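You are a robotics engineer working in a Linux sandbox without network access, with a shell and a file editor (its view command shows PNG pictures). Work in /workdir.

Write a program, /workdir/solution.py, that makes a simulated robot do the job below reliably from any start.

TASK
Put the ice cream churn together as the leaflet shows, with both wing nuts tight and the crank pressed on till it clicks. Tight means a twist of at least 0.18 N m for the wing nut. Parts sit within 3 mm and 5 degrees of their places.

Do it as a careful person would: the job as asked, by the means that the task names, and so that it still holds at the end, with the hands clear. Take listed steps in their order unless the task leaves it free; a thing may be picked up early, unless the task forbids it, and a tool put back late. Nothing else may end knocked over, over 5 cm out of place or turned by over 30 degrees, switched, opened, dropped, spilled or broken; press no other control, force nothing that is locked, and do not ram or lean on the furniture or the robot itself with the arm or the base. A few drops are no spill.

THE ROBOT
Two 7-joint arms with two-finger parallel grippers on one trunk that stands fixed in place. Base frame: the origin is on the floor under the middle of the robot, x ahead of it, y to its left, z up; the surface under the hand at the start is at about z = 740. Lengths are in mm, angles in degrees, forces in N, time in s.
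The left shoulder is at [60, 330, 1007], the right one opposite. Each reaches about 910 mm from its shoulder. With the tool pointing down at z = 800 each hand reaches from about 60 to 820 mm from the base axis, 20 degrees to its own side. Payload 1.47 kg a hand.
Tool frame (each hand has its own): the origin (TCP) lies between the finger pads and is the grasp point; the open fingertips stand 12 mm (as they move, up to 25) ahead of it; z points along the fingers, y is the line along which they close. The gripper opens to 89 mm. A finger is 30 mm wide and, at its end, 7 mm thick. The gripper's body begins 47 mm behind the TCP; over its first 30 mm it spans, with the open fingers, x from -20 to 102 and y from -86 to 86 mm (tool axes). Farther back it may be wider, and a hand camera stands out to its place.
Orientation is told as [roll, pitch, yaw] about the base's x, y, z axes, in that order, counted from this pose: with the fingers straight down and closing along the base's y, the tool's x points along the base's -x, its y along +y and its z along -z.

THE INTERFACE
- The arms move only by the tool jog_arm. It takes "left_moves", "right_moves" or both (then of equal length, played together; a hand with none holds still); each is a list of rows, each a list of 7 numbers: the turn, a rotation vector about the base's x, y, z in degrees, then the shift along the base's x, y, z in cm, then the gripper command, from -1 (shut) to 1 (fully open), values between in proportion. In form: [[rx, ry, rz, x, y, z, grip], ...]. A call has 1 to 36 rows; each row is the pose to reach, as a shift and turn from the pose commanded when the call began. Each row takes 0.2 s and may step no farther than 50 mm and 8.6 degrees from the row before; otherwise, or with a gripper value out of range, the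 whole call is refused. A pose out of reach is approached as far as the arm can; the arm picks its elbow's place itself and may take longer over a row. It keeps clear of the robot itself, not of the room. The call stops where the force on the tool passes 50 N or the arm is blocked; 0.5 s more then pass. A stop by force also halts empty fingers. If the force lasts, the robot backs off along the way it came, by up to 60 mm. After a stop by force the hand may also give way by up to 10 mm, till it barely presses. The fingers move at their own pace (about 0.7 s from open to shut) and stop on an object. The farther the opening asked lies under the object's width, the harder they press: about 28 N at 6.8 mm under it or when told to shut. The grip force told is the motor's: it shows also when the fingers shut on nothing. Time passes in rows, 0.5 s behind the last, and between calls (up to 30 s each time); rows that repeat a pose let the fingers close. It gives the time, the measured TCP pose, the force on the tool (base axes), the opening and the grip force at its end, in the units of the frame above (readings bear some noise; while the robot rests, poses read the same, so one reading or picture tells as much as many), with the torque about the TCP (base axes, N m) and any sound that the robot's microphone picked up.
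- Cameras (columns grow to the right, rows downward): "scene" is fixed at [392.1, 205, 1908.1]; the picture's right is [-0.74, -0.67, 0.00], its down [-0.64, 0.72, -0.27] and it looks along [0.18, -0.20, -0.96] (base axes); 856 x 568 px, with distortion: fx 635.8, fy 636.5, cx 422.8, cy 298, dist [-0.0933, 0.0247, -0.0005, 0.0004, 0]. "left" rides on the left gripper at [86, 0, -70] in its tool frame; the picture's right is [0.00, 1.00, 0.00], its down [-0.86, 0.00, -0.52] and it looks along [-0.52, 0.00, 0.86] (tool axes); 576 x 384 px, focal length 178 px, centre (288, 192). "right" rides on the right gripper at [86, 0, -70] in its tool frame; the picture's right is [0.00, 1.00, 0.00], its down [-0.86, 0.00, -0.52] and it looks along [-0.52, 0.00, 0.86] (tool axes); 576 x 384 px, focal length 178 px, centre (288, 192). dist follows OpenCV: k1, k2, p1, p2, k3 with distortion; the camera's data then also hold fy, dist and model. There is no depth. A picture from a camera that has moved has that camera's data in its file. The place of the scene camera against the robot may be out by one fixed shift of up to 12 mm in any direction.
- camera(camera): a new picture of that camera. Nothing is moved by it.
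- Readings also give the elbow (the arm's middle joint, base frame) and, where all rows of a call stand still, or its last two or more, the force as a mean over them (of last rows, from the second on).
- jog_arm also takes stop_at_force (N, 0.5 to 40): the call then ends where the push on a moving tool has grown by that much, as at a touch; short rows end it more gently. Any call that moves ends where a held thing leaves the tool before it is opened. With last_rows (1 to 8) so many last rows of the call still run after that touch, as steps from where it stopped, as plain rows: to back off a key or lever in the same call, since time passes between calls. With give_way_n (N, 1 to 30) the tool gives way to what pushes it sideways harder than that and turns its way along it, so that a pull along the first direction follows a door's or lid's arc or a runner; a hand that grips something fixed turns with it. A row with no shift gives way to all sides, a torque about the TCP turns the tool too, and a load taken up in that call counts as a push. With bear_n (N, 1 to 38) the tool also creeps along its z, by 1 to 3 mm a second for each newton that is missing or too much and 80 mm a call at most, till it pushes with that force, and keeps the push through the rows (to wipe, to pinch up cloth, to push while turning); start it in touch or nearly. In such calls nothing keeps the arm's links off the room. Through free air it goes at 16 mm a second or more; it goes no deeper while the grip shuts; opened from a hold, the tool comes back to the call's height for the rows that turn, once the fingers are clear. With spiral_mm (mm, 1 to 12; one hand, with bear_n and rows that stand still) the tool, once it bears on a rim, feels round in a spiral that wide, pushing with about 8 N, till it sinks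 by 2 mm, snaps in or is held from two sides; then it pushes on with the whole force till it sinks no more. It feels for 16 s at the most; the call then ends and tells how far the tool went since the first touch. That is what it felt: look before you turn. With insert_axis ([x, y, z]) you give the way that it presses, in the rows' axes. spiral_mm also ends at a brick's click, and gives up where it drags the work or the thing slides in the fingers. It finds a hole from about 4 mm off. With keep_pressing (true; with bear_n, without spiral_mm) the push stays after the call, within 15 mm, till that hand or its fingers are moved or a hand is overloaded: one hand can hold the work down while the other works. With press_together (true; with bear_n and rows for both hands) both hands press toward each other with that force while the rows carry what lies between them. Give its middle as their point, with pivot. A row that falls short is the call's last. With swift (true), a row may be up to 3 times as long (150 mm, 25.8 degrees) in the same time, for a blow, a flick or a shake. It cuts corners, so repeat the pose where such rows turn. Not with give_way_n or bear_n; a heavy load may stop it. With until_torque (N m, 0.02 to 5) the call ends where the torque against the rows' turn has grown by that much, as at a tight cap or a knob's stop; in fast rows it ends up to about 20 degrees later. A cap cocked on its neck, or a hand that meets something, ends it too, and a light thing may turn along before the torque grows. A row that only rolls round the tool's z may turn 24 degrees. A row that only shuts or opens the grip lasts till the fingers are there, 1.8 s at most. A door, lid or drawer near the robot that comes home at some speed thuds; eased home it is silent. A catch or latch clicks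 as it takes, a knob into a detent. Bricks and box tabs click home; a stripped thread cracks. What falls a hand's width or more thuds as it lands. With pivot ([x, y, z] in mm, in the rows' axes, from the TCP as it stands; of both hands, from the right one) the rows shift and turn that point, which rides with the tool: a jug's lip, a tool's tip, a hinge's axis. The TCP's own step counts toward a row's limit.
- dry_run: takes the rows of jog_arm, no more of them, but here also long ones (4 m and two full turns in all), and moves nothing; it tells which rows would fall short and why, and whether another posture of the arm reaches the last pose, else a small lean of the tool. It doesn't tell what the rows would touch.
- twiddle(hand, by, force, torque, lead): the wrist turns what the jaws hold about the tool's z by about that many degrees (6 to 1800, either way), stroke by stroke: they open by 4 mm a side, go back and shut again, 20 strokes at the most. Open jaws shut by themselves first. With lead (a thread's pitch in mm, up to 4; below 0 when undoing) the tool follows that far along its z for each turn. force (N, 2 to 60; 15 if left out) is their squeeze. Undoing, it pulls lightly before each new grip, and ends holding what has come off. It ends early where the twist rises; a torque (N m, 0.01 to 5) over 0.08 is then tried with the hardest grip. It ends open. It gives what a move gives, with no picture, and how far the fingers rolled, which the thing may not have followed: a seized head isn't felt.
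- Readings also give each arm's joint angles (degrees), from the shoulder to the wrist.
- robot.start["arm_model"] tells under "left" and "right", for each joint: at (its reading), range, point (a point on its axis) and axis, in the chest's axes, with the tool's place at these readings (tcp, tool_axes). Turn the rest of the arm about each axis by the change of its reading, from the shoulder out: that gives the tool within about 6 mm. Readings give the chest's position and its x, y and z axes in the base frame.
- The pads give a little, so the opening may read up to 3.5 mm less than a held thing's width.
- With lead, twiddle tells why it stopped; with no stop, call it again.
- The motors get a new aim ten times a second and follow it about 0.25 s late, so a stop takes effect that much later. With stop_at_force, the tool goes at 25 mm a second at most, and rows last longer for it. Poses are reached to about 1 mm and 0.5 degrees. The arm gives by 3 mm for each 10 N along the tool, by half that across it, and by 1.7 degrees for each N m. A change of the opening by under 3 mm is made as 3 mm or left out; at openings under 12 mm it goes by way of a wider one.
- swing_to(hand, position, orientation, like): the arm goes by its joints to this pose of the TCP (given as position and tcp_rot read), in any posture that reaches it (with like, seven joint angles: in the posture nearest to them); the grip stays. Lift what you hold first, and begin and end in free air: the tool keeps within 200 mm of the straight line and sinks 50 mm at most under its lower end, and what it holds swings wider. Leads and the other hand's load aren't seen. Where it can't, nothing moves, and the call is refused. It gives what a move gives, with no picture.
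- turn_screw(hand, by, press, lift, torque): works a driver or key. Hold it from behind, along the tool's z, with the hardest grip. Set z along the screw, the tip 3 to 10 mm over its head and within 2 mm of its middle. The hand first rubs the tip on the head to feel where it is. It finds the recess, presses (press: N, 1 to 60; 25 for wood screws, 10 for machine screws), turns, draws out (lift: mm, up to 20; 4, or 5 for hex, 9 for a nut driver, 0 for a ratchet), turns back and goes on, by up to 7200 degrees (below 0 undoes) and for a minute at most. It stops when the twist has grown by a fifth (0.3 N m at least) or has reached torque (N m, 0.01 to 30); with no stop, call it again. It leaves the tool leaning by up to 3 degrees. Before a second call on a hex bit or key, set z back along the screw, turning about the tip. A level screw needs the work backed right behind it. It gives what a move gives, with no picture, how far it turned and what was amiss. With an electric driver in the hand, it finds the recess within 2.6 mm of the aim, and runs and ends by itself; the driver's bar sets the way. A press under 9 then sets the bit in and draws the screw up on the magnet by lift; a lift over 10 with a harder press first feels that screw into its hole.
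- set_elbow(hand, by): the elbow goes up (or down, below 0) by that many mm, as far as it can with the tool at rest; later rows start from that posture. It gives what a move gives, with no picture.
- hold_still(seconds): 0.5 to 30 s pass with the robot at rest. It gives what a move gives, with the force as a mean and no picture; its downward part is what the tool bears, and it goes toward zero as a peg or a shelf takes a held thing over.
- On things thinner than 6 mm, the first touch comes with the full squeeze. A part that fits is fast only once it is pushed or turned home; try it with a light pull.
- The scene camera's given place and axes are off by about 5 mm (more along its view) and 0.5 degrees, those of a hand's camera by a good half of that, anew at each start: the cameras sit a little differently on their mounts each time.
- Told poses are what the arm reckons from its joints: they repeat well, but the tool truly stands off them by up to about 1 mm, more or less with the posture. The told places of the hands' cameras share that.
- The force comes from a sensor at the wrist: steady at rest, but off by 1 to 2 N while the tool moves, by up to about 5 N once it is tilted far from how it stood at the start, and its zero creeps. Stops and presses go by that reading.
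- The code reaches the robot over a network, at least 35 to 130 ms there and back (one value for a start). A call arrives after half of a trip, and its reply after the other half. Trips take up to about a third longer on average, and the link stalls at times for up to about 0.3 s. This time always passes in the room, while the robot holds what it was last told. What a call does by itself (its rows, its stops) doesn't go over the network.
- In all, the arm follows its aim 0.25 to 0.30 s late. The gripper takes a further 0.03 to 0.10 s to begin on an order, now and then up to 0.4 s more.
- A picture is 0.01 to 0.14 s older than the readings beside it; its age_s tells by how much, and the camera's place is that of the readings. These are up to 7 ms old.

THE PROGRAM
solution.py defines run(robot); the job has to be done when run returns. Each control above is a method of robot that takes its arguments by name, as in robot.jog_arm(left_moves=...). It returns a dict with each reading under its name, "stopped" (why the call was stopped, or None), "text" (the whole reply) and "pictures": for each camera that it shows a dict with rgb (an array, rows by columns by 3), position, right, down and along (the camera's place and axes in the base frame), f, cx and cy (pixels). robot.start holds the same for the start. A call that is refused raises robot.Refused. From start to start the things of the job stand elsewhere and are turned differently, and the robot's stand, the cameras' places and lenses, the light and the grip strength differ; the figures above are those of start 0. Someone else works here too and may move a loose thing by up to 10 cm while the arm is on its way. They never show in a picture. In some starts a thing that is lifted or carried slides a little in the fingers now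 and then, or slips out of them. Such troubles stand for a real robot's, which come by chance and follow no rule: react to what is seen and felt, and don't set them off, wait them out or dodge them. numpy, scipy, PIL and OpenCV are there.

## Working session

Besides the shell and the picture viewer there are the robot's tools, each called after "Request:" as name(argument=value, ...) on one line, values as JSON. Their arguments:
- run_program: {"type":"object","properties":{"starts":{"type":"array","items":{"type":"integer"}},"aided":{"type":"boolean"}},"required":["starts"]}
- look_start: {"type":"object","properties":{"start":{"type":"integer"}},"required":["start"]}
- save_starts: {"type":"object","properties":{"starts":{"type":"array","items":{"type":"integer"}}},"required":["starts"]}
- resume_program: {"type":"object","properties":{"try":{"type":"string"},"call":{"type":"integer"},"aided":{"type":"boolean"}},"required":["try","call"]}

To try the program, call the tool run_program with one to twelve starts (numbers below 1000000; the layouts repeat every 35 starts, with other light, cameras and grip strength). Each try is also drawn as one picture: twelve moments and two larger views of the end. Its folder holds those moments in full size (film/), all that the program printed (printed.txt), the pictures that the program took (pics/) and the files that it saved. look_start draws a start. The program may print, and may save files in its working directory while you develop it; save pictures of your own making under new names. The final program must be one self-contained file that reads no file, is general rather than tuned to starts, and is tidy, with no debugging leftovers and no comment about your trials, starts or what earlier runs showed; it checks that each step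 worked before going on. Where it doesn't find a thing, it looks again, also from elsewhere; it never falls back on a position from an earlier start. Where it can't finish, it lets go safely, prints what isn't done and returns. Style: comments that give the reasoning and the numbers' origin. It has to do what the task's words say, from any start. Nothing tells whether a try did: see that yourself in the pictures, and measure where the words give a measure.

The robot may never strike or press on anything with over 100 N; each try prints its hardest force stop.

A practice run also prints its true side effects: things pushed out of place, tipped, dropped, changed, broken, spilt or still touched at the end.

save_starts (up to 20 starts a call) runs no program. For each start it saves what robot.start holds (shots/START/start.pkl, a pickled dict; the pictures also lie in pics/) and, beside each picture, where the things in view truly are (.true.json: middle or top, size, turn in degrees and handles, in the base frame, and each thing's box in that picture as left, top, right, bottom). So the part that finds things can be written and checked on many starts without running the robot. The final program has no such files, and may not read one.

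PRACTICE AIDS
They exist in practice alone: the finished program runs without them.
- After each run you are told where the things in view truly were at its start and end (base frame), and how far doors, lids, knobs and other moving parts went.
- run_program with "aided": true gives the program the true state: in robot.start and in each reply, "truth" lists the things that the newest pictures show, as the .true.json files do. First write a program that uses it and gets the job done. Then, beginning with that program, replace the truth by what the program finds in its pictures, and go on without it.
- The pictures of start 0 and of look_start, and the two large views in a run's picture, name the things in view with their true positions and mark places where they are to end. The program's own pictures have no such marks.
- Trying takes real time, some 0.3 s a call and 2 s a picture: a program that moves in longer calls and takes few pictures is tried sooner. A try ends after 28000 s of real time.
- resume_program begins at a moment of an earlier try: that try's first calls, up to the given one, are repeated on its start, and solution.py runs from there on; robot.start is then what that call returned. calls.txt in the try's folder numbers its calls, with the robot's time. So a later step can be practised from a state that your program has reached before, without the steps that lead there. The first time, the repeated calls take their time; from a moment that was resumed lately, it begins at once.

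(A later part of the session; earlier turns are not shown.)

```bash
cd /workdir; cat src/0*.py src/10_geometry.py src/20_models.py
```

```text
import collections
import functools

import cv2
import numpy as np
from scipy import ndimage
from scipy.spatial import ConvexHull
from scipy.spatial.transform import Rotation

TABLE = 740.0                       # height of the work top, from the robot's description
UP = np.array([0.0, 0.0, 1.0])


# ---------------------------------------------------------------- poses (4 x 4, mm and degrees)

def pose(turn=None, place=(0, 0, 0)):
    T = np.eye(4)
    T[:3, :3] = np.eye(3) if turn is None else turn
    T[:3, 3] = place
    return T


def spin(x=0.0, y=0.0, z=0.0):
    """Rotation matrix of a rotation vector."""
    return Rotation.from_rotvec([x, y, z], degrees=True).as_matrix()


def turn_of(R):
    """Rotation vector of a rotation matrix."""
    return Rotation.from_matrix(R).as_rotvec(degrees=True)


def inverse(T):
    return np.linalg.inv(T)


def apply(T, points):
    return np.asarray(points, float) @ T[:3, :3].T + T[:3, 3]


def shifted(T, by):
    return pose(T[:3, :3], T[:3, 3] + by)


def length(v):
    return np.linalg.norm(v, axis=-1)


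def unit(v):
    return v / np.maximum(length(v), 1e-9)[..., None]


def azimuth(v):
    return np.degrees(np.arctan2(v[..., 1], v[..., 0]))


def heading(angle):
    return spin(z=angle)[:, 0]


def wrap(angle, period=360.0):
    return (angle + period / 2) % period - period / 2


def lean(T):
    """Angle between a part's own z and the vertical."""
    return np.degrees(np.arccos(np.clip(T[2, 2], -1, 1)))


# ---------------------------------------------------------------- shapes made of convex solids

def lathe(profile, x=0.0, facets=36):
    """Corners of a solid of revolution about z, from (radius, height) pairs."""
    a = np.arange(facets) * 2 * np.pi / facets
    return np.vstack([np.c_[x + r * np.cos(a), r * np.sin(a), np.full(facets, z)]
                      for r, z in profile])


def slab(outline, thickness):
    """Corners of a plate in the x-z plane, from (x, z) pairs."""
    return np.array([[x, y, z] for x, z in outline for y in (-thickness / 2, thickness / 2)], float)


def block(xs, ys, zs):
    return np.array([[x, y, z] for x in xs for y in ys for z in zs], float)


def around(corners, count):
    """Copies of a solid, evenly spaced about z."""
    return [corners @ spin(z=360 * k / count).T for k in range(count)]


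class Shape:
    """Convex solids, each given as (material, corners), with samples of their edges and faces.

    Holes are (x, z, radius, side) of a rim in a face that looks up (side 1) or down (side -1).
    They show as edges but hide nothing.
    """

    def __init__(self, solids, holes=(), spacing=2.0):
        self.solids = [corners for _, corners in solids]
        self.corners = np.vstack(self.solids)
        self.middle = (self.corners.min(0) + self.corners.max(0)) / 2
        self.radius = length(self.corners - self.middle).max()
        self.planes, edges, faces = [], [], []
        for material, corners in solids:
            hull = ConvexHull(corners)
            self.planes.append(np.unique(hull.equations.round(5), axis=0))
            edges += self._edges(hull, spacing)
            faces += self._faces(hull, material, 2 * spacing)
        for x, z, radius, side in holes:
            for a in np.linspace(0, 360, max(12, int(2 * np.pi * radius / spacing)), False):
                edges.append(((x, 0, z) + radius * heading(a), heading(a + 90), side * UP, side * UP))
        self.edge, self.tangent, self.normal_a, self.normal_b = map(np.array, zip(*edges))
        self.face, self.face_normal, self.material = map(np.array, zip(*faces))
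        # Where facets of a round surface meet there is no edge to be seen, save at the outline.
        bend = (self.normal_a * self.normal_b).sum(1)
        self.sharp = (bend < 0.8) | (bend > 0.99999)
        self.skin = np.vstack([self.face, self.edge[self.sharp][::2]])

    @staticmethod
    def _edges(hull, spacing):
        found = []
        for f, neighbours in enumerate(hull.neighbors):
            for corner, g in enumerate(neighbours):
                a, b = hull.equations[[f, g], :3]
                if g > f and a @ b < 0.9999:
                    p, q = hull.points[np.delete(hull.simplices[f], corner)]
                    n = max(1, round(length(q - p) / spacing))
                    found += [(p + (q - p) * (k + 0.5) / n, unit(q - p), a, b) for k in range(n)]
        return found

    @staticmethod
    def _faces(hull, material, spacing):
        triangles = hull.points[hull.simplices]
        area = length(np.cross(triangles[:, 1] - triangles[:, 0], triangles[:, 2] - triangles[:, 0]))
        random = np.random.default_rng(0)
        chosen = random.choice(len(area), int(hull.area / spacing ** 2) + 1, p=area / area.sum())
        return [(random.dirichlet((1, 1, 1)) @ triangles[k], hull.equations[k, :3], material)
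                for k in chosen]

    def hides(self, points, eye, margin=-0.03):
        """Which points have a solid, grown by margin, between them and the eye."""
        hidden = np.zeros(len(points), bool)
        for planes in self.planes:
            near = points @ planes[:, :3].T + planes[:, 3] - margin
            far = planes[:, :3] @ eye + planes[:, 3] - margin
            crossing = near / np.where(near == far, 1e-9, near - far)
            enters = np.where(near > far, crossing, 0).max(1)
            leaves = np.where(near <= far, crossing, 1).min(1)
            hidden |= np.maximum(enters, 0) < np.minimum(leaves, 1)
        return hidden

    def depth(self, points):
        """How far points lie inside the shape; below 0, about how far outside."""
        return np.max([-(points @ p[:, :3].T + p[:, 3]).max(-1) for p in self.planes], axis=0)

    def visible_edges(self, eye):
        a = ((eye - self.edge) * self.normal_a).sum(1) > 0
        b = ((eye - self.edge) * self.normal_b).sum(1) > 0
        k = np.nonzero((a != b) | (a & self.sharp))[0]
        return k[~self.hides(self.edge[k], eye)]

    def visible_faces(self, eye):
        # Faces seen at a grazing angle lie so near the outline that their colour is mixed.
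        k = np.nonzero((unit(eye - self.face) * self.face_normal).sum(1) > 0.25)[0]
        return k[~self.hides(self.face[k], eye)]

    def aspects(self):
        """Directions all round, and for each a few edge and face samples that show from there."""
        k = np.arange(160) + 0.5
        z, a = 1 - k / 80, k * np.pi * (3 - 5 ** 0.5)                  # a Fibonacci spiral
        ways = np.c_[np.sqrt(1 - z * z) * np.cos(a), np.sqrt(1 - z * z) * np.sin(a), z]
        edges, faces = [], []
        for way in ways:
            eye = self.middle + 300 * way
            k = self.visible_edges(eye)
            run = np.cumsum(length(np.cross(self.tangent[k], way)))
            edges.append(k[np.searchsorted(run, (np.arange(40) + 0.5) / 40 * run[-1])])
            k = self.visible_faces(eye)
            # A small patch of another colour tells as much as a large one.
            share = np.array([(self.material[k] == m).sum() for m in self.material[k]]) ** -0.7
            faces.append(np.random.default_rng(0).choice(k, 24, p=share / share.sum()))
        return ways, np.array(edges), np.array(faces)


# ---------------------------------------------------------------- the gripper

def tip_ahead(opening):
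    """How far the fingertips stand ahead of the TCP: they swing on parallel links of 55 mm."""
    return np.sqrt(55 ** 2 - (opening / 2 - 8.2) ** 2) - 30.7


def finger_solids(opening):
    """Pad, back, and links of each finger in the tool frame, as measured in the pictures."""
    y, z = opening / 2, tip_ahead(opening)

    def across(outline, width):
        return slab(outline, width)[:, [1, 0, 2]]

    finger = [block((-14.8, 14.8), (y, y + 7.5), (z - 33, z)),
              block((-12, 12), (y + 7, y + 11), (z - 40, z - 14)),
              across([(y + 3, z - 33), (y + 11, z - 34), (y + 35, z - 60), (y + 24, z - 69),
                      (y + 3, z - 45)], 24),
              across([(y + 6, z - 40), (y + 16, z - 39), (y + 20, z - 46), (32, -85), (12, -85)], 36),
              across([(y + 35, z - 59), (y + 20, z - 66), (y / 2 + 64, y / 5 - 85), (y / 2 + 45, -92),
                      (35, -92)], 24)]
    return [solid * (1, side, 1) for side in (1, -1) for solid in finger]


HAND_BODY = [np.vstack([block((-25, 25), (-36, 36), (-47,)), block((-30, 30), (-52, 52), (-75,)),
                        block((-38, 38), (-50, 50), (-150,))]),
             block((-56, -34), (-22, 22), (-115, -68))]                 # the box on its side
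HAND_CAMERA = [block((70, 106), (-15, 15), (-92, -54)),
               slab([(30, -128), (30, -112), (80, -78), (88, -90)], 16)]
# The wrist's last bend sits 76 mm beside the tool's axis, on whichever side the arm chooses.
WRIST = lathe([(48, -150), (128, -225), (128, -300)], facets=16)


@functools.lru_cache(None)
def hand_shape(opening):
    """What the hand's own camera sees of it."""
    return Shape([("hand", s) for s in finger_solids(opening) + HAND_BODY[:1]], spacing=30)


@functools.lru_cache(None)
def hand_skin(opening):
    """Points on the fingers, and points on the rest of the hand and wrist, in the tool frame."""
    def skin(solids, spacing):
        shape = Shape([("hand", s) for s in solids], spacing=spacing)
        points = np.vstack([shape.corners, shape.edge[shape.sharp], shape.face])
        return points[shape.depth(points) < 1]
    return (skin(finger_solids(opening), 9),
            np.vstack([skin(HAND_BODY + HAND_CAMERA, 16), skin([WRIST], 32)]))


# ---------------------------------------------------------------- the parts of the churn
# All sizes were measured in close pictures. A part's origin is the middle of its foot.

STUD_X, STUD_TOP = 97.0, 151.3
PAIL_RIM, PAIL_MOUTH, PAIL_HEIGHT = 81.0, 72.2, 125.5

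PAIL = Shape([("wood", lathe([(72, 0), (PAIL_RIM, PAIL_HEIGHT)]))]
             + [("blue", s) for s in around(slab([(77, 137), (112, 137), (112, 125), (77, 88)], 30), 2)]
             + [("steel", s) for s in around(lathe([(3, 137), (3, STUD_TOP)], STUD_X, 16), 2)],
             holes=[(0, PAIL_HEIGHT, PAIL_MOUTH, 1)], spacing=3)
CAN = Shape([("steel", lathe([(36, 0), (36, 105)])), ("hollow", lathe([(33.4, 104), (33.4, 105.1)]))])
BLADE = slab([(22, 0), (27, 0), (31, 4), (31, 88), (22, 88)], 6)
DASHER = Shape([("steel", lathe([(6, 0), (6, 136), (4.5, 138)], facets=16))]
               + [("wood", s) for s in around(BLADE, 4)]
               + [("steel", block((-22, 22), (-1, 1), (z - 4.7, z + 4.7)) @ spin(z=turn))
                  for z in (11, 45.3, 79.5) for turn in (0, 90)])
LID = Shape([("steel", lathe([(41, 0), (41, 11)])), ("steel", lathe([(14, 11), (14, 25)]))],
            holes=[(0, 25, 6.6, 1)])
BRIDGE = Shape([("blue", block((-112, 112), (-16, 16), (0, 8))),
                ("blue", lathe([(27, 0), (27, 26), (24, 30)])),
                ("steel", lathe([(5, 30), (5, 42)], facets=16))],
               holes=[(x, z, 3.8, side) for x in (-STUD_X, STUD_X) for z, side in ((8, 1), (0, -1))])
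WING = slab([(6, 0.5), (17, 11), (17, 19.3), (14, 22.3), (8.7, 21.3), (5.5, 10)], 4)
NUT = Shape([("brass", s) for s in [lathe([(7, 0), (7, 10)], facets=24)] + around(WING, 2)],
            holes=[(0, 10, 3, 1), (0, 0, 3, -1)], spacing=1)
CRANK = Shape([("steel", lathe([(12, 0), (12, 17.5)], facets=24)),
               ("steel", block((0, 71), (-7.3, 7.3), (0, 4))),
               ("red", lathe([(8.4, 4), (11.3, 12), (12, 36.5), (5.6, 43.3)], 62, 24))],
              holes=[(0, 0, 5.3, -1)], spacing=1.5)


# Where a part can be pinched: the point midway between the pads, the width there, the part's axis
# that the fingers close along (None: any across its z), and how much less it is liked.
Pinch = collections.namedtuple("Pinch", "centre width axis cost", defaults=(None, 0.0))


class Part:
    """A part, where it belongs, and where it was last seen.

    period: the turn about its own z after which it looks the same; 0 for a round part.
    rests: the attitudes it can take on the table, the likeliest first, as turns about x, y and z.
    seat: its place in the pail's frame.  entry: how far above that it first meets a close fit.
    """

    def __init__(self, name, shape, period, rests, pinches, seat=(0, 0, 0), entry=0):
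        self.name, self.shape, self.period, self.pinches = name, shape, period, pinches
        self.rests = [spin(x=x) @ spin(y=y) @ spin(z=z) for x, y, z in rests]
        self.seat, self.entry = pose(place=seat), entry
        self.pose = None
        self.mounted = False

    def resting(self, turn, place):
        """The pose with that attitude, on the table, with its middle over a place."""
        T = pose(turn, (*(place[:2] - (turn @ self.shape.middle)[:2]), 0))
        T[2, 3] = TABLE - apply(T, self.shape.corners)[:, 2].min()
        return T

    @property
    def middle(self):
        return apply(self.pose, self.shape.middle)


def make_parts():
    """The pail, then the parts in the leaflet's order. The slanted rests follow from the outlines."""
    upright, on_side, upside_down = (0, 0, 0), (90, 0, 0), (180, 0, 0)
    nuts = [Part(f"{side} wing nut", NUT, 180,
                 [on_side, (90, 0, 17), (90, 0, -17), (113, 0, 0), upright, upside_down],
                 [Pinch((0, 0, 15), 34, 0), Pinch((0, 0, 11), 22, 2, 2)], (x, 0, STUD_TOP), 0)
            for side, x in (("right", STUD_X), ("left", -STUD_X))]
    return [Part("pail", PAIL, 180, [upright], [Pinch((0, y, 116), 9, 1) for y in (-76, 76)]),
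            Part("can", CAN, 0, [upright, on_side, upside_down],
                 [Pinch((0, 0, z), 72, None, cost) for z, cost in ((94, 0), (75, 0.2), (52, 0.4), (20, 0.4))],
                 (0, 0, 12), 16),
            Part("dasher", DASHER, 90, [upright, (90, 0, 45)], [Pinch((0, 0, 120), 12)], (0, 0, 15), 102),
            Part("lid", LID, 0, [upright, upside_down, on_side],
                 [Pinch((0, 0, 19), 28), Pinch((0, 0, 5.5), 82, None, 3)], (0, 0, 109), 40),
            Part("bridge", BRIDGE, 180, [upright, (90, 0, 5.6), (90, 0, -5.6), (148, -16, 0), (148, 16, 0)],
                 [Pinch((0, 0, 19), 54, 0), Pinch((0, 0, 19), 54, None, 1.5)], (0, 0, 137), 16),
            *nuts,
            Part("crank", CRANK, 360, [on_side, upright, (-90, 0, 0), (180, 23, 0)],
                 [Pinch((0, 0, 11), 24), Pinch((62, 0, 25), 24, None, 3)], (0, 0, 167), 12)]cat: 'src/0*.py': No such file or directory
```

```bash
cd /workdir; cat src/30_vision.py src/40_search.py
```

```text
# ---------------------------------------------------------------- pictures

# The hand camera as the robot's description gives it, in the tool frame (columns: right, down, along).
CAMERA_MOUNT = pose(spin(y=-31.13) @ spin(z=90), (86.4, 0, -70))


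def ramp(value, zero, one):
    return np.clip((value - zero) / (one - zero), 0, 1)


def sample(image, pixels, method=cv2.INTER_LINEAR):
    """Values of an image at fractional pixels (... x 2); zero outside of it."""
    flat = np.asarray(pixels, np.float32).reshape(-1, 2)
    rows = -(-len(flat) // 1024)
    grid = np.resize(flat, (rows, 1024, 2))              # OpenCV limits a map's width and height
    values = cv2.remap(image, grid, None, method).reshape(rows * 1024, -1)[:len(flat)]
    return values.reshape(pixels.shape[:-1] + image.shape[2:])


class View:
    """A picture from a hand's camera, with what is needed to lay shapes over it."""

    def __init__(self, picture, tcp, opening):
        # The camera's told axes are finer than the tool's told angles, so they give the tool's turn.
        axes = np.array([picture["right"], picture["down"], picture["along"]]).T
        self.tool = pose(Rotation.from_matrix(axes @ CAMERA_MOUNT[:3, :3].T).as_matrix(), tcp)
        self.rgb = picture["rgb"].astype(np.float32)
        self.focal = picture["f"]
        self.centre = np.array([picture["cx"], picture["cy"]]) - 0.5
        self.size = np.array(self.rgb.shape[1::-1])
        self.opening = opening
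        self.hand = hand_shape(round(opening))
        self.table_colour = None
        self.cache = {}
        self.set_mount(CAMERA_MOUNT)

    def set_mount(self, mount):
        self.mount, self.camera = mount, self.tool @ mount
        self.eye = self.camera[:3, 3]
        self.to_camera = inverse(self.camera)
        self.clear = self.uncovered([])

    def uncovered(self, covers):
        """Pixels that show neither the hand nor one of the covers, given as (shape, pose)."""
        clear = np.ones(self.rgb.shape[:2], np.uint8)
        for shape, T in [(self.hand, self.tool), *covers]:
            for solid in shape.solids:
                outline = self.project(apply(T, solid)).round().astype(np.int32)
                cv2.fillConvexPoly(clear, cv2.convexHull(outline), 0)
        return cv2.erode(clear, np.ones((5, 5), np.uint8), borderValue=0).astype(np.float32)

    def project(self, points):
        q = apply(self.to_camera, points)
        return q[..., :2] / np.maximum(q[..., 2:], 5) * self.focal + self.centre

    def pixel_size(self, points):
        return np.maximum(apply(self.to_camera, points)[..., 2], 5) / self.focal

    def sees(self, points):
        return sample(self.clear, self.project(points)) > 0.99

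    def on_table(self):
        """Where each pixel's ray meets the plane of the work top."""
        u, v = np.meshgrid(*(np.arange(n) for n in self.size))
        rays = np.dstack([(u - self.centre[0]), (v - self.centre[1]), np.full(u.shape, self.focal)])
        rays = rays @ self.camera[:3, :3].T
        return self.eye + rays * (TABLE - self.eye[2]) / np.minimum(rays[..., 2:], -1e-3)

    def logs(self):
        """Logarithms of the colours: their differences do not depend on how bright the light is."""
        return np.log(cv2.GaussianBlur(self.rgb, (0, 0), 0.7) + 12)

    def colour(self):
        """Per pixel: brightness, red over green, and green over blue."""
        r, g, b = self.logs.transpose(2, 0, 1)
        return np.dstack([g, r - g, g - b])

    def tensor(self):
        """Per pixel: the gradient as a vector of twice its angle, and its square."""
        gx, gy = (cv2.Sobel(self.logs, -1, *d, scale=1 / 8) for d in ((1, 0), (0, 1)))
        return np.dstack([(gx * gx - gy * gy).mean(2), (2 * gx * gy).mean(2), (gx * gx + gy * gy).mean(2)])

    def edge_field(self, blur):
        """Direction of the edges within about blur pixels; weak in clutter and on plain ground."""
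        if blur not in self.cache:
            t = self.tensor / (self.tensor[..., 2:] + 0.02 ** 2)       # 2 % a pixel is well over the grain
            t = cv2.GaussianBlur(t, (0, 0), blur)
            self.cache[blur] = t[..., :2] / (t[..., 2:] + 0.3 / blur)
        return self.cache[blur]

    def likeness(self, material):
        """How well each pixel's colour, taken against the work top's, suits a material (0 to 1)."""
        if material not in self.cache:
            light, red, yellow = (self.colour - self.table_colour).transpose(2, 0, 1)
            value = {"blue": lambda: ramp(-red, 0.1, 0.25) * ramp(-yellow, 0.15, 0.3),
                     "red": lambda: ramp(red - yellow, 0.25, 0.5),
                     "brass": lambda: ramp(yellow, 0.12, 0.4) * ramp(red - yellow, 0.25, 0.0),
                     "wood": lambda: ramp(red, 0.08, 0.2) * ramp(yellow, -0.2, 0.0),
                     "hollow": lambda: ramp(light, -0.25, -0.7),
                     "steel": lambda: ramp(np.abs(red + 0.03), 0.3, 0.15) * ramp(yellow, 0.35, 0.2)}
            self.cache[material] = value[material]().astype(np.float32)
        return self.cache[material]

    def find_edges(self, pixels, normals, reach):
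        """For each pixel: how far along its normal the likeliest edge lies, and its strength."""
        steps = np.arange(-reach - 1, reach + 1.01, 0.25)
        along = np.c_[-normals[:, 1], normals[:, 0]]
        line = pixels[:, None] + steps[:, None] * normals[:, None]
        profile = sum(sample(self.rgb, line + side * along[:, None], cv2.INTER_CUBIC)
                      for side in (-0.7, 0, 0.7)) / 3
        slope = length(profile[:, 4:] - profile[:, :-4])
        before, here, after, steps = slope[:, :-2], slope[:, 1:-1], slope[:, 2:], steps[3:-3]
        field = sample(self.edge_field(0.6), line[:, 3:-3])
        agrees = (field[..., 0] * (normals[:, :1] ** 2 - normals[:, 1:] ** 2)
                  + field[..., 1] * 2 * normals[:, :1] * normals[:, 1:]) / (length(field) + 1e-3)
        peaks = here * (here > before) * (here >= after) * (agrees > 0.6)       # within 27 degrees
        # A faint edge near by is preferred to a strong one far off.
        k = (np.sqrt(peaks) * np.exp(-0.5 * (steps / (0.6 * reach)) ** 2)).argmax(1)
        a, b, c = (v[np.arange(len(k)), k] for v in (before, here, after))
        offset = steps[k] + 0.25 * np.clip(0.5 * (a - c) / np.minimum(a - 2 * b + c, -1e-6), -1, 1)
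        return offset, peaks[np.arange(len(k)), k]


def outline_in(view, shape, T, covers=()):
    """Points and tangents of the edges of a shape that the view shows, in the shape's frame."""
    k = shape.visible_edges(apply(inverse(T), view.eye))
    points = apply(T, shape.edge[k])
    pixels = view.project(points)
    shown = ((pixels > 4) & (pixels < view.size - 5)).all(1)
    for cover, place in [(view.hand, view.tool), *covers]:
        local = inverse(place)
        # Grown a little, so that the cover's own outline is not taken for the shape's.
        margin = 1.0 if cover is view.hand else 0.3
        shown[shown] = ~cover.hides(apply(local, points[shown]), apply(local, view.eye), margin)
    return shape.edge[k[shown]], shape.tangent[k[shown]]


def normals_in(view, points, tangents):
    pixels = view.project(points)
    along = unit(view.project(points + 0.1 * tangents) - pixels)
    return pixels, np.c_[-along[:, 1], along[:, 0]]


def adjust(sightings, spread, reaches):
    """The numbers that lay projected edges on the pictures' edges, by robust least squares.

    sightings(x) lists (view, carry, points, tangents), where carry(x) takes the points to the base
    frame. spread is what each number is expected to be off by; reaches are in pixels.
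    """
    spread = np.array(spread, float)
    x = np.zeros(len(spread))
    for reach in reaches:
        matches = []
        for view, carry, points, tangents in sightings(x):
            if len(points) > 3:
                T = carry(x)
                pixels, normals = normals_in(view, apply(T, points), tangents @ T[:3, :3].T)
                offset, strength = view.find_edges(pixels, normals, reach)
                matches.append((view, carry, points, normals, (pixels * normals).sum(1) + offset, strength))
        if not matches:
            break

        def misses(y):
            return np.concatenate([(view.project(apply(carry(y), points)) * normals).sum(1) - target
                                   for view, carry, points, normals, target, _ in matches])

        trust = ramp(np.concatenate([m[-1] for m in matches]), 3, 25)       # grey levels a pixel
        start, first = x, misses(x)
        slopes = np.array([(misses(x + 0.01 * d) - first) / 0.01 for d in np.eye(len(x))]).T
        for _ in range(4):
            miss = first + slopes @ (x - start)
            # Neighbouring samples share their errors, hence a whole pixel as each one's spread.
            weight = trust / (1 + (miss / (0.3 * reach)) ** 2) ** 2
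            normal = (slopes.T * weight) @ slopes + np.diag(1 / spread ** 2)
            x = x - np.linalg.solve(normal, slopes.T @ (weight * miss) + x / spread ** 2)
    return x


def nudge(shift, turn, pivot):
    """A small motion: a rotation vector about a pivot, then a shift."""
    R = spin(*turn)
    return pose(R, pivot - R @ pivot + shift)


def fit(shape, T, views, spread, axes=np.eye(3), reaches=(5, 4, 3, 2, 1.5), covers=(), about=None):
    """Refine a shape's pose. spread: mm along and degrees about the given axes."""
    pivot = apply(T, shape.middle) if about is None else about

    def moved(x):
        return nudge(axes @ x[:3], axes @ x[3:], pivot) @ T

    return moved(adjust(lambda x: [(v, moved, *outline_in(v, shape, moved(x), covers)) for v in views],
                        spread, reaches))


@functools.lru_cache(None)
def pad_outline(opening):
    """Points and tangents of the finger pads' outline; farther back the links join it."""
    pads = Shape([("hand", s) for s in finger_solids(opening)[::5]], spacing=0.7)
    eye = CAMERA_MOUNT[:3, 3]
    k = pads.visible_edges(eye)
    a, b = (((eye - pads.edge[k]) * n[k]).sum(1) > 0 for n in (pads.normal_a, pads.normal_b))
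    k = k[(a != b) & (pads.edge[k, 2] > tip_ahead(opening) - 22)]
    return pads.edge[k], pads.tangent[k]


def calibrate(groups, things, reaches):
    """Correct the mounts of the cameras that took each group of views, and the things' poses.

    A camera sits some mm and tenths of a degree off its told place. Its own fingers show the
    shift; things on the table, seen from several places, show the turn.
    """
    count = len(groups)

    def error(x, k):
        return nudge(x[6 * k:6 * k + 3], x[6 * k + 3:6 * k + 6], CAMERA_MOUNT[:3, 3])

    def place(x, j):
        dx, dy, turn = x[6 * count + 3 * j:][:3]
        return nudge((dx, dy, 0), (0, 0, turn), things[j].middle) @ things[j].pose

    def carry(view, k, j, x):
        return view.tool @ inverse(error(x, k)) @ (np.eye(4) if j is None else inverse(view.tool) @ place(x, j))

    sightings = []
    for k, views in enumerate(groups):
        for view in views:
            sightings.append((view, functools.partial(carry, view, k, None), *pad_outline(view.opening)))
            for j, thing in enumerate(things):
                covers = [(other.shape, other.pose) for other in things if other is not thing]
                points, tangents = outline_in(view, thing.shape, thing.pose, covers)
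                sightings.append((view, functools.partial(carry, view, k, j), points[::2], tangents[::2]))
    turn = 0.5 if things else 0.25
    x = adjust(lambda x: sightings, [4, 4, 4, turn, turn, turn] * count + [5, 5, 5] * len(things), reaches)
    for thing, T in [(thing, place(x, j)) for j, thing in enumerate(things)]:
        thing.pose = T
    for k, views in enumerate(groups):
        for view in views:
            view.set_mount(error(x, k) @ view.mount)


# ---------------------------------------------------------------- finding things

def near_work(view):
    """Pixels that look at the stretch of work top right in front of the robot."""
    x, y, _ = view.on_table().transpose(2, 0, 1)
    return (view.clear > 0) & (np.abs(x - 540) < 210) & (np.abs(y) < 450)


def table_colour(views):
    """The work top's colour in one camera: that of most plain pixels."""
    plain = [near_work(v) & (cv2.GaussianBlur(v.tensor[..., 2], (0, 0), 2) < 0.012 ** 2) for v in views]
    return np.median(np.vstack([v.colour[p] for v, p in zip(views, plain)]), axis=0).astype(np.float32)


def bare_table(view):
    """Pixels of bare work top: plain, of its hue, and broadly joined to the stretch near the robot."""
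    if "bare" not in view.cache:
        light, red, yellow = (view.colour - view.table_colour).transpose(2, 0, 1)
        tint = cv2.GaussianBlur(view.colour[..., 1:], (0, 0), 1.2)
        tint_change = sum(cv2.Sobel(tint, -1, *d, scale=1 / 8) ** 2 for d in ((1, 0), (0, 1))).sum(2)
        # Shadows are softer than any outline, and they hardly change the tint.
        plain = (view.tensor[..., 2] < 0.04 ** 2) & (tint_change < 0.016 ** 2) & (view.clear > 0)
        plain &= (np.abs(red) < 0.19) & (np.abs(yellow) < 0.25) & (light > -1.4)
        patches, _ = ndimage.label(ndimage.binary_erosion(plain, iterations=5, border_value=1))
        sizes = np.bincount(patches[near_work(view)], minlength=1)
        broad = np.isin(patches, np.nonzero(sizes[1:] > 500)[0] + 1)
        view.cache["bare"] = ndimage.binary_dilation(broad, iterations=9, mask=plain)
    return view.cache["bare"]


def rough_scores(shape, turn, places, view, clear, step):
    """How well the shape, so turned, suits the view with its origin at each place; NaN if unseen."""
    ways, edges, faces = shape.aspects
    middles = places + turn @ shape.middle
    aspect = (((view.eye - middles) @ turn) @ ways.T).argmax(1)
    R = (view.to_camera[:3, :3] @ turn).astype(np.float32)
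    origins = apply(view.to_camera, places).astype(np.float32)[:, None]

    def rays(points):
        q = (points.astype(np.float32) @ R.T)[aspect] + origins
        return q[..., :2] / np.maximum(q[..., 2:], 5)

    ray = rays(shape.edge[edges])
    tangent = (shape.tangent[edges].astype(np.float32) @ R.T)[aspect]
    tx, ty = (tangent[..., i] - ray[..., i] * tangent[..., 2] for i in (0, 1))
    blur = np.clip(round(0.3 * step / np.median(view.pixel_size(middles)), 0), 1, 4)
    pixels = ray * view.focal + view.centre
    field, seen = sample(view.edge_field(blur), pixels), sample(clear, pixels)
    agrees = (field[..., 0] * (ty * ty - tx * tx) - field[..., 1] * 2 * tx * ty) / (tx * tx + ty * ty + 1e-9)
    outline = (agrees * seen).sum(1) / np.maximum(seen.sum(1), 1)

    pixels = rays(shape.face[faces]) * view.focal + view.centre
    shown = sample(clear, pixels)
    colour = sum((sample(view.likeness(m), pixels) * (shape.material[faces] == m)[aspect] * shown).sum(1)
                 for m in set(shape.material)) / np.maximum(shown.sum(1), 1)
    return np.where(seen.mean(1) > 0.6, outline + 0.6 * colour, np.nan)


def agreement(shape, T, view, covers=()):
    """Share of the shape's edges that the picture has, its colours' likeness, and the share in view."""
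    points, tangents = outline_in(view, shape, T, covers)
    if len(points) < 10:
        return 0.0, 0.0, 0.0
    eye = apply(inverse(T), view.eye)
    shown = len(points) / len(shape.visible_edges(eye))
    tangents = tangents @ T[:3, :3].T
    points = apply(T, points)
    offset, strength = view.find_edges(*normals_in(view, points, tangents), 1.5)
    weight = length(np.cross(tangents, unit(points - view.eye)))
    edges = np.average(ramp(strength, 1.5, 6) * ramp(np.abs(offset), 1.4, 0.5), weights=weight)
    k = shape.visible_faces(eye)
    k = k[view.sees(apply(T, shape.face[k]))]
    for cover, place in covers:
        k = k[~cover.hides(apply(inverse(place) @ T, shape.face[k]), apply(inverse(place), view.eye))]
    pixels, materials = view.project(apply(T, shape.face[k])), shape.material[k]
    colours = [sample(view.likeness(m), pixels[materials == m]).mean()
               for m in set(materials) if (materials == m).mean() > 0.03]
    return edges, min(colours, default=0.0), shown


def support(shape, T, views, covers=()):
    """How well the pictures bear out a pose (0 to 1), from the best two that show it; None if none does."""
    marks = [edges * ramp(colour, 0.05, 0.4) * ramp(shown, 0.2, 0.8) for edges, colour, shown
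             in (agreement(shape, T, view, covers) for view in views) if shown > 0.5]
    return np.mean(sorted(marks)[-2:]) if marks else None


def fit_on_table(part, T, views, covers=(), reaches=(5, 4, 3, 2, 1.5)):
    """Refine place and heading. The height gives a little, as the arm's own reckoning may be off."""
    spread = [30, 30, 0.5, 0.01, 0.01, 20]
    return fit(part.shape, T, views, spread, reaches=reaches, covers=covers)


def search(part, views, places, rests, step, covers=(), tries=5):
    """The best poses of a part resting with its middle near one of the places: (support, pose)."""
    shape, found = part.shape, []
    masks = [view.uncovered(covers) for view in views]
    for rest in rests:
        period = part.period if abs(rest[2, 2]) > 0.999 else 360
        count = max(1, round(period / min(20, 75 * step / shape.radius)))
        guesses = []
        for yaw in np.arange(count) * period / count:
            T = part.resting(spin(z=yaw) @ rest, np.zeros(2))
            origins = np.c_[places, np.zeros(len(places))] + T[:3, 3]
            scores = np.array([rough_scores(shape, T[:3, :3], origins, view, clear, step)
                               for view, clear in zip(views, masks)])
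            # A likeness in several views counts for more than one in a single view.
            scores = np.nansum(scores, axis=0) / (np.isfinite(scores).sum(0) + 0.3)
            guesses += [(scores[k], pose(T[:3, :3], origins[k])) for k in np.argsort(-scores)[:12]]
        tried = []
        for score, T in sorted(guesses, key=lambda g: -g[0]):
            corners = apply(T, shape.corners[::7])
            if score <= 0 or len(tried) == tries:
                break
            if all(length(corners - other).max() > min(0.7 * shape.radius, 25) for other in tried):
                tried.append(corners)
                T = fit_on_table(part, T, views, covers)
                found.append((support(shape, T, views, covers) or 0.0, T))
    return sorted(found, key=lambda f: -f[0])
```

```bash
cd /workdir; cat src/45_room.py src/50_arm.py src/60_plan.py
```

```text
# ---------------------------------------------------------------- what stands where

CELL = 3.0
CORNER = np.array([0.0, -810.0])                    # the maps cover all that the arms can reach
CELLS = np.stack(np.mgrid[:400, :540], -1) * CELL + CORNER
MARGINS = (3, 6, 12, 21)                            # clearances that plans are graded by
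TALL = 200                                          # for whatever is no part: more than any tin


def cell_of(points):
    k = np.rint((points[..., :2] - CORNER) / CELL).astype(int)
    return np.clip(k[..., 0], 0, CELLS.shape[0] - 1), np.clip(k[..., 1], 0, CELLS.shape[1] - 1)


def disc(radius):
    return cv2.getStructuringElement(cv2.MORPH_ELLIPSE, (2 * round(radius / CELL) + 1,) * 2)


def distance_to(mask):
    return cv2.distanceTransform((~mask).astype(np.uint8), cv2.DIST_L2, 5) * CELL


class Room:
    """The parts as last seen, and the work top as far as it has been seen bare."""

    def __init__(self):
        self.things = make_parts()
        self.pail, *self.parts = self.things
        self.bare = np.zeros(CELLS.shape[:2], bool)

    def map_table(self, views):
        points = np.dstack([CELLS, np.full(CELLS.shape[:2], TABLE)])
        for view in views:
            self.bare |= sample(bare_table(view).astype(np.float32), view.project(points)) > 0.5

    def known(self, but=None):
        return [(p.shape, p.pose) for p in self.things if p.pose is not None and p is not but]

    def tops(self, but=None):
        """Height map of the known things; 0 where there is none."""
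        top = np.zeros(CELLS.shape[:2], np.float32)
        for shape, T in self.known(but):
            points = shape.skin
            if shape is PAIL:                                                   # it is hollow
                points = points[length(points[:, :2]) > PAIL_MOUTH - 1]
            points = apply(T, points)
            np.maximum.at(top, cell_of(points), points[:, 2])
        return cv2.morphologyEx(top, cv2.MORPH_CLOSE, disc(9))

    def surroundings(self):
        """Cells of the tins, the leaflet and all that lies past the work top's edges."""
        unseen = ~self.bare & (distance_to(ndimage.binary_fill_holes(self.tops() > 0)) > 6)
        blobs, _ = ndimage.label(cv2.morphologyEx(unseen.astype(np.uint8), cv2.MORPH_OPEN, disc(36)))
        # What is smaller than a tin's foot is a part, or a shadow. The pail is not known at first.
        least = 11000 if self.pail.pose is not None else 60000
        return (blobs > 0) & (np.bincount(blobs.ravel())[blobs] * CELL ** 2 > least)

    def heights(self, but=None):
        """Height map of all that a hand must keep clear of, grown by each of the margins."""
        front = CELLS[self.bare][:, 0].min() + 60           # nothing stands on the robot's side
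        top = np.maximum(self.tops(but), (self.surroundings() & (CELLS[..., 0] > front)) * (TABLE + TALL))
        return np.array([cv2.dilate(top.astype(np.float32), disc(m)) + m for m in MARGINS])

    def places_for(self, part, views, step, everywhere):
        """Places where the part might be: no view shows only bare table there, and nothing else is."""
        places = np.mgrid[150:1050:step, -750:750:step].reshape(2, -1).T
        half = np.ptp(part.shape.corners, axis=0).min() / 2
        middles = np.c_[places, np.full(len(places), TABLE + half)]
        possible = distance_to(self.bare) < half + 30
        if not everywhere:
            taken = self.surroundings() | ndimage.binary_fill_holes(self.tops(part) > 0)
            possible &= distance_to(taken) > 0.7 * half
        possible, seen = possible[cell_of(places)], False
        slack = {CAN: 45, LID: 15, CRANK: 20, DASHER: 15}.get(part.shape, step)     # steel mirrors the table
        for view in views:
            gap = cv2.distanceTransform(bare_table(view).astype(np.uint8), cv2.DIST_L2, 3)
            possible &= sample(gap, view.project(middles)) * view.pixel_size(middles) < slack
            seen |= view.sees(middles)
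        return places[possible & seen]

    def overlaps(self, part, T):
        """Whether the part would lie in the same space as a known thing."""
        skin = apply(T, part.shape.skin[::9])
        return any((shape.depth(apply(inverse(place), skin)) > -1).mean() > 0.15
                   for shape, place in self.known(part))

    def seek(self, part, views, rests, everywhere=False):
        """Poses of the part on the table, with their support, the best first."""
        step = 5 if part.shape is NUT else 7
        places = self.places_for(part, views, step, everywhere)
        found = search(part, views, places, rests, step, self.known(part)) if len(places) else []
        return [(mark, T) for mark, T in found if not self.overlaps(part, T)]

    def churn_top(self):
        return max(apply(p.pose, p.shape.corners)[:, 2].max() for p in self.things
                   if p.mounted or p is self.pail)

    def free_spots(self, part):
        """A few places with room round them to set a part down, the best first."""
        taken = self.surroundings() | ndimage.binary_fill_holes(self.tops(part) > 0)
        room = distance_to(taken) - np.ptp(part.shape.corners, axis=0).max() / 2
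        # Near the middle both hands reach it.
        worth = np.minimum(room, 80) - 0.12 * length(CELLS - (520, 0))
        worth[(room < 20) | (CELLS[..., 0] < 380) | (CELLS[..., 0] > 760)] = -np.inf
        spots = []
        while len(spots) < 8 and np.isfinite(worth.max()):
            spots.append(CELLS[np.unravel_index(worth.argmax(), worth.shape)])
            worth[length(CELLS - spots[-1]) < 90] = -np.inf
        return spots


# ---------------------------------------------------------------- the arms

class Setback(Exception):
    """A step did not go as planned: look again and plan anew."""


def attitude(az, tilt, roll=0.0):
    """The tool's turn: its camera faces az, and tilt swings the fingers from straight down that way."""
    angles = np.stack(np.broadcast_arrays(az, roll, -tilt), -1)
    return Rotation.from_euler("ZXY", angles, degrees=True).as_matrix() * (1, -1, -1)


def angles_of(T):
    az, roll, nod = Rotation.from_matrix(T[:3, :3] * (1, -1, -1)).as_euler("ZXY", degrees=True)
    return np.array([az, -nod, roll])


class Arm:
    """One arm: its readings, the pose last commanded, and moves along straight lines."""

    def __init__(self, robot, side):
        self.robot, self.side = robot, side
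        self.sign = 1 if side == "left" else -1
        self.shoulder = np.add(robot.start["chest position"], (60, 330 * self.sign, 0))
        self.home = pose(attitude(0, 0), (300, 480 * self.sign, 1050))      # clear of the other arm
        self.home_joints = None
        self.reply = robot.start
        self.aim = self.pose
        self.grip = 1.0
        self.mount, self.table_colour = CAMERA_MOUNT, None
        # The last joint tells which way round the wrist is wound.
        self.wound = self.outward(self.aim[:3, 3]) + self.sign * self.reading("joint angles")[6]

    def reading(self, name):
        return np.array(self.reply[f"{self.side}_{name}"])

    @property
    def pose(self):
        turn = Rotation.from_euler("xyz", self.reading("tcp_rot"), degrees=True).as_matrix()
        return pose(turn * (-1, 1, -1), self.reading("position"))

    def outward(self, place):
        return azimuth(place - self.shoulder)

    def strain(self, turns, places):
        """How awkward tool poses are: 0 if they are easy, infinite if they are out of reach.

        The arm's model puts the wrist's bend 247 mm behind the TCP and 76 mm beside the tool's
        axis, and at most 648 mm from the shoulder.
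        """
        along = turns[..., 2]
        wrist = places - 247 * along
        back = self.shoulder - wrist
        behind = (back * along).sum(-1)
        span = np.hypot(behind, length(back - behind[..., None] * along) - 76)
        wound = np.abs(wrap(azimuth(turns[..., 1]) + 90 - self.outward(places)))
        steep = along[..., 2] < -0.8
        possible = ((span > 190) & (span < 643) & (wound < np.where(steep, 155, 100))
                    & (wrist[..., 0] > 170))                                    # the trunk is there
        return np.where(possible, (wound / 100) ** 2 + ramp(span, 600, 643) + ramp(span, 260, 190), np.inf)

    def way(self, start, goal, wound=None):
        """Poses from start to goal, a row apart. The wrist never winds past facing its shoulder."""
        def unwound(T, near):
            angles = angles_of(T)
            near = self.outward(T[:3, 3]) if near is None else near
            return angles + (near + wrap(angles[0] - near) - angles[0], 0, 0)

        a, b = unwound(start, wound), unwound(goal, None)
        # A row may step 50 mm and 8.6 degrees.
        count = int(max(length(goal[:3, 3] - start[:3, 3]) / 35, np.abs(b - a).sum() / 8)) + 1
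        return [pose(attitude(*(a + (b - a) * k)), start[:3, 3] * (1 - k) + goal[:3, 3] * k)
                for k in np.arange(1, count + 1) / count]

    def rows(self, poses):
        return {f"{self.side}_moves": [[*turn_of(T[:3, :3] @ self.aim[:3, :3].T).tolist(),
                                        *((T[:3, 3] - self.aim[:3, 3]) / 10).tolist(), self.grip]
                                       for T in poses]}

    def jog(self, poses, **options):
        """Play the poses; True if the call was stopped on the way."""
        self.reply = self.robot.jog_arm(**self.rows(poses), **options)
        stopped = self.reply["stopped"]
        arrived = not stopped and length(poses[-1][:3, 3] - self.pose[:3, 3]) < 3
        for T in poses if arrived else poses[:len(poses) // 2] + [self.pose]:
            self.wound += wrap(angles_of(T)[0] - self.wound)
        self.aim = poses[-1] if arrived else self.pose
        if stopped and "left the tool" in stopped:
            raise Setback("it slipped out of the fingers")
        return bool(stopped)

    def go(self, goal):
        """Move through free air."""
        for _ in range(2):
            poses = self.way(self.aim, goal, self.wound)
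            poses.append(goal)                            # the arm follows a row late
            for k in range(0, len(poses), 22):            # under half a turn in each call
                if self.jog(poses[k:k + 22]):
                    raise Setback("the arm met something")
            if length(goal[:3, 3] - self.pose[:3, 3]) < 3:
                return
        raise Setback("the arm fell short")

    def feel(self, goal, force):
        """Move slowly until the push has grown by force; True if it touched."""
        return self.jog(self.way(self.aim, goal, self.wound), stop_at_force=force)

    def open(self, width):
        """Set the fingers' opening; 0 squeezes whatever lies between them."""
        self.grip = float(np.clip(width / 44.45 - 1, -1, 1))
        self.jog([self.aim])
        return float(self.reading("opening"))

    def picture(self):
        picture = self.robot.camera(camera=self.side)["pictures"][self.side]
        view = View(picture, self.pose[:3, 3], float(self.reading("opening")))
        view.set_mount(self.mount)
        view.table_colour = self.table_colour
        return view


# ---------------------------------------------------------------- planning a pick and a put

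# The fingers always close along a level line. A part is turned up by tilting the hand about that
# line between pick and put. pick and put are poses of the tool, target is the part's pose after it.
Move = collections.namedtuple("Move", "cost arm pinch pick put target mounts")


def opening_for(pinch):
    return min(pinch.width + 16, 89)


def crowding(heights, opening, turns, places):
    """For tool poses: 0 with the widest margin round the hand, more with less, infinite with none."""
    fingers, rest = (np.einsum("nij,kj->nki", turns, skin) + places[:, None] for skin in hand_skin(opening))
    points = np.concatenate([fingers, rest], axis=1)
    kept = (heights[(slice(None), *cell_of(points))] < points[..., 2]).all(-1).sum(0)
    kept[rest[..., 2].min(1) < TABLE + 5] = 0
    return np.array([np.inf, 2.0, 1.0, 0.3, 0.0])[kept]


def comes_round(part, T, pinch, tool):
    """Whether the open hand can come straight down to the tool pose, and close, without touching the part."""
    fingers, rest = hand_skin(opening_for(pinch))
    closing = fingers + (0, 0, tip_ahead(pinch.width) - tip_ahead(opening_for(pinch)))
    points = apply(tool, np.vstack([fingers, closing, rest]))
    points = apply(inverse(T), np.vstack([points + lift * UP for lift in (0, 15, 40)]))
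    points = points[length(points - part.shape.middle) < part.shape.radius + 2]
    return len(points) == 0 or part.shape.depth(points).max() < -1.2


def picks(part, T, pinch, arm):
    """Ways to take a pinch, as rows of cost, azimuth, tilt and the TCP's place."""
    if pinch.axis is not None:
        across = T[:3, pinch.axis]
    else:
        across = np.cross(UP, T[:3, 2]) if 12 < lean(T) < 168 else None
    if across is None:
        azimuths = arm.outward(T[:3, 3]) + np.arange(-180, 180, 15)
    else:
        azimuths = azimuth(across) + np.array([-90, 90] if abs(across[2]) < 0.45 else [])
    # The pinch lies depth behind the fingertips, and beside the pads' middle.
    az, tilt, beside, depth = (a.ravel() for a in np.meshgrid(
        azimuths, np.arange(-35, 66, 5), (0, 3, -3, 7, -7, 10, -10), (13, 9, 6, 4)))
    centre, lower = apply(T, pinch.centre), np.sin(np.radians(tilt))
    to_table = (centre[2] - TABLE - 0.6 - 14.8 * np.abs(lower) - beside * lower) / np.cos(np.radians(tilt))
    keep = (to_table > 2) & ((depth <= to_table) | (depth == 13))
    az, tilt, beside, depth = az[keep], tilt[keep], beside[keep], np.minimum(depth, to_table)[keep]
    if not keep.any():
        return np.zeros((0, 6))
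    turns = attitude(az, tilt)
    contact = np.c_[beside, np.zeros(len(az)), tip_ahead(pinch.width) - depth]
    places = centre - np.einsum("nij,nj->ni", turns, contact)
    # The camera looks best at a slight tilt; a shallow pinch is a weak one.
    cost = (pinch.cost + np.abs(tilt - 10) / 60 + (beside / 12) ** 2 + 8 / depth
            + np.maximum(arm.strain(turns, places), arm.strain(turns, places + 50 * UP)))
    return np.c_[cost, az, tilt, places][np.isfinite(cost)]


class Planner:
    """Finds the next pick and put that brings a part nearer to its seat."""

    def __init__(self, room, arms, part):
        self.part, self.arms = part, arms
        self.seat = room.pail.pose @ part.seat
        self.heights = room.heights(but=part)
        self.spots = room.free_spots(part)
        # Above the seat the part must be able to clear all of the churn.
        self.rise = max(room.churn_top() + 20 - self.seat[2, 3], part.entry + 10)

    def next_move(self, T):
        """Mount the part; else turn it up; else lay it where one of these can be done."""
        move = self.progress(T)
        if move:
            return move
        for spot in self.spots:
            # It is easiest to take with its top pointing away from the robot.
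            for yaw in (0, 45, -45, 90, -90):
                turn = spin(z=yaw - azimuth(T[:3, 2 if 12 < lean(T) < 168 else 0])) @ T[:3, :3]
                target = self.part.resting(turn, spot)
                move = self.progress(target) and self.best(T, None, [target])
                if move:
                    return move
        return None

    def progress(self, T):
        move = self.best(T, 0, None)
        if not move and lean(T) > 20:
            move = self.best(T, 0, self.spots)
        if not move and lean(T) > 100:
            move = self.best(T, 90, self.spots)
        return move

    def best(self, T, slant, places):
        """The cheapest move that leaves the part's axis at that slant (None: as it is).

        places: None for its seat, spots on the table, or with no slant given the very poses.
        """
        options = [(*row, arm, pinch) for arm in self.arms for pinch in self.part.pinches
                   if slant is None or (pinch.axis != 2 and (places is not None or pinch.cost < 2))
                   for row in picks(self.part, T, pinch, arm).tolist()]
        best = None
        for cost, az, tilt, x, y, z, arm, pinch in sorted(options, key=lambda option: option[0]):
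            if best and cost >= best.cost:
                break
            now = np.degrees(np.arctan2(T[:3, 2] @ heading(az), T[2, 2]))
            new_tilt = tilt if slant is None else tilt + now - np.copysign(slant, now)
            # Only a nut, which sits high and at the churn's side, is put on with the hand near level.
            if not -36 < new_tilt < (72 if places is not None else 86 if self.part.shape is NUT else 36):
                continue
            pick = pose(attitude(az, tilt), (x, y, z))
            cost += crowding(self.heights, opening_for(pinch), pick[None, :3, :3], pick[None, :3, 3])[0]
            if cost < (best.cost if best else np.inf) and comes_round(self.part, T, pinch, pick):
                hold = inverse(pick) @ T
                level = attitude(az, new_tilt) @ hold[:3, :3]
                targets = np.array(places) if slant is None else self.targets(level, places)
                more, k = self.best_put(arm, pinch, targets @ inverse(hold), self.rise if places is None else 50)
                if cost + more < (best.cost if best else np.inf):
                    best = Move(cost + more, arm, pinch, pick, targets[k] @ inverse(hold), targets[k],
                                places is None)
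        return best

    def targets(self, turn, spots):
        """Poses of the part in that attitude, at all the headings that will do."""
        if spots is not None:
            here = [self.part.resting(spin(z=yaw) @ turn, np.zeros(2)) for yaw in range(0, 360, 20)]
            return np.array([shifted(T, (*spot, 0)) for spot in spots for T in here])
        period = self.part.period if self.part.period and self.part.shape is not NUT else 15
        first = azimuth(self.seat[:3, 0]) - azimuth(turn[:, 0])
        return np.array([pose(spin(z=first + yaw) @ turn, self.seat[:3, 3]) for yaw in range(0, 360, period)])

    def best_put(self, arm, pinch, tools, rise):
        turns, places = tools[:, :3, :3], tools[:, :3, 3]
        cost = np.maximum(arm.strain(turns, places), arm.strain(turns, places + rise * UP))
        # The fingertips may come as near to the table as the part lets them, but not below it.
        tips = np.einsum("nj,kj->nk", turns[:, 2], hand_skin(pinch.width)[0]) + places[:, 2:]
        cost[tips.min(1) < TABLE + 0.3] = np.inf
        k = np.argsort(cost)[:40]
        k = k[np.isfinite(cost[k])]
        if not len(k):
            return np.inf, 0
        cost = cost[k] + crowding(self.heights, opening_for(pinch), turns[k], places[k])
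        return cost.min(), k[cost.argmin()]
```

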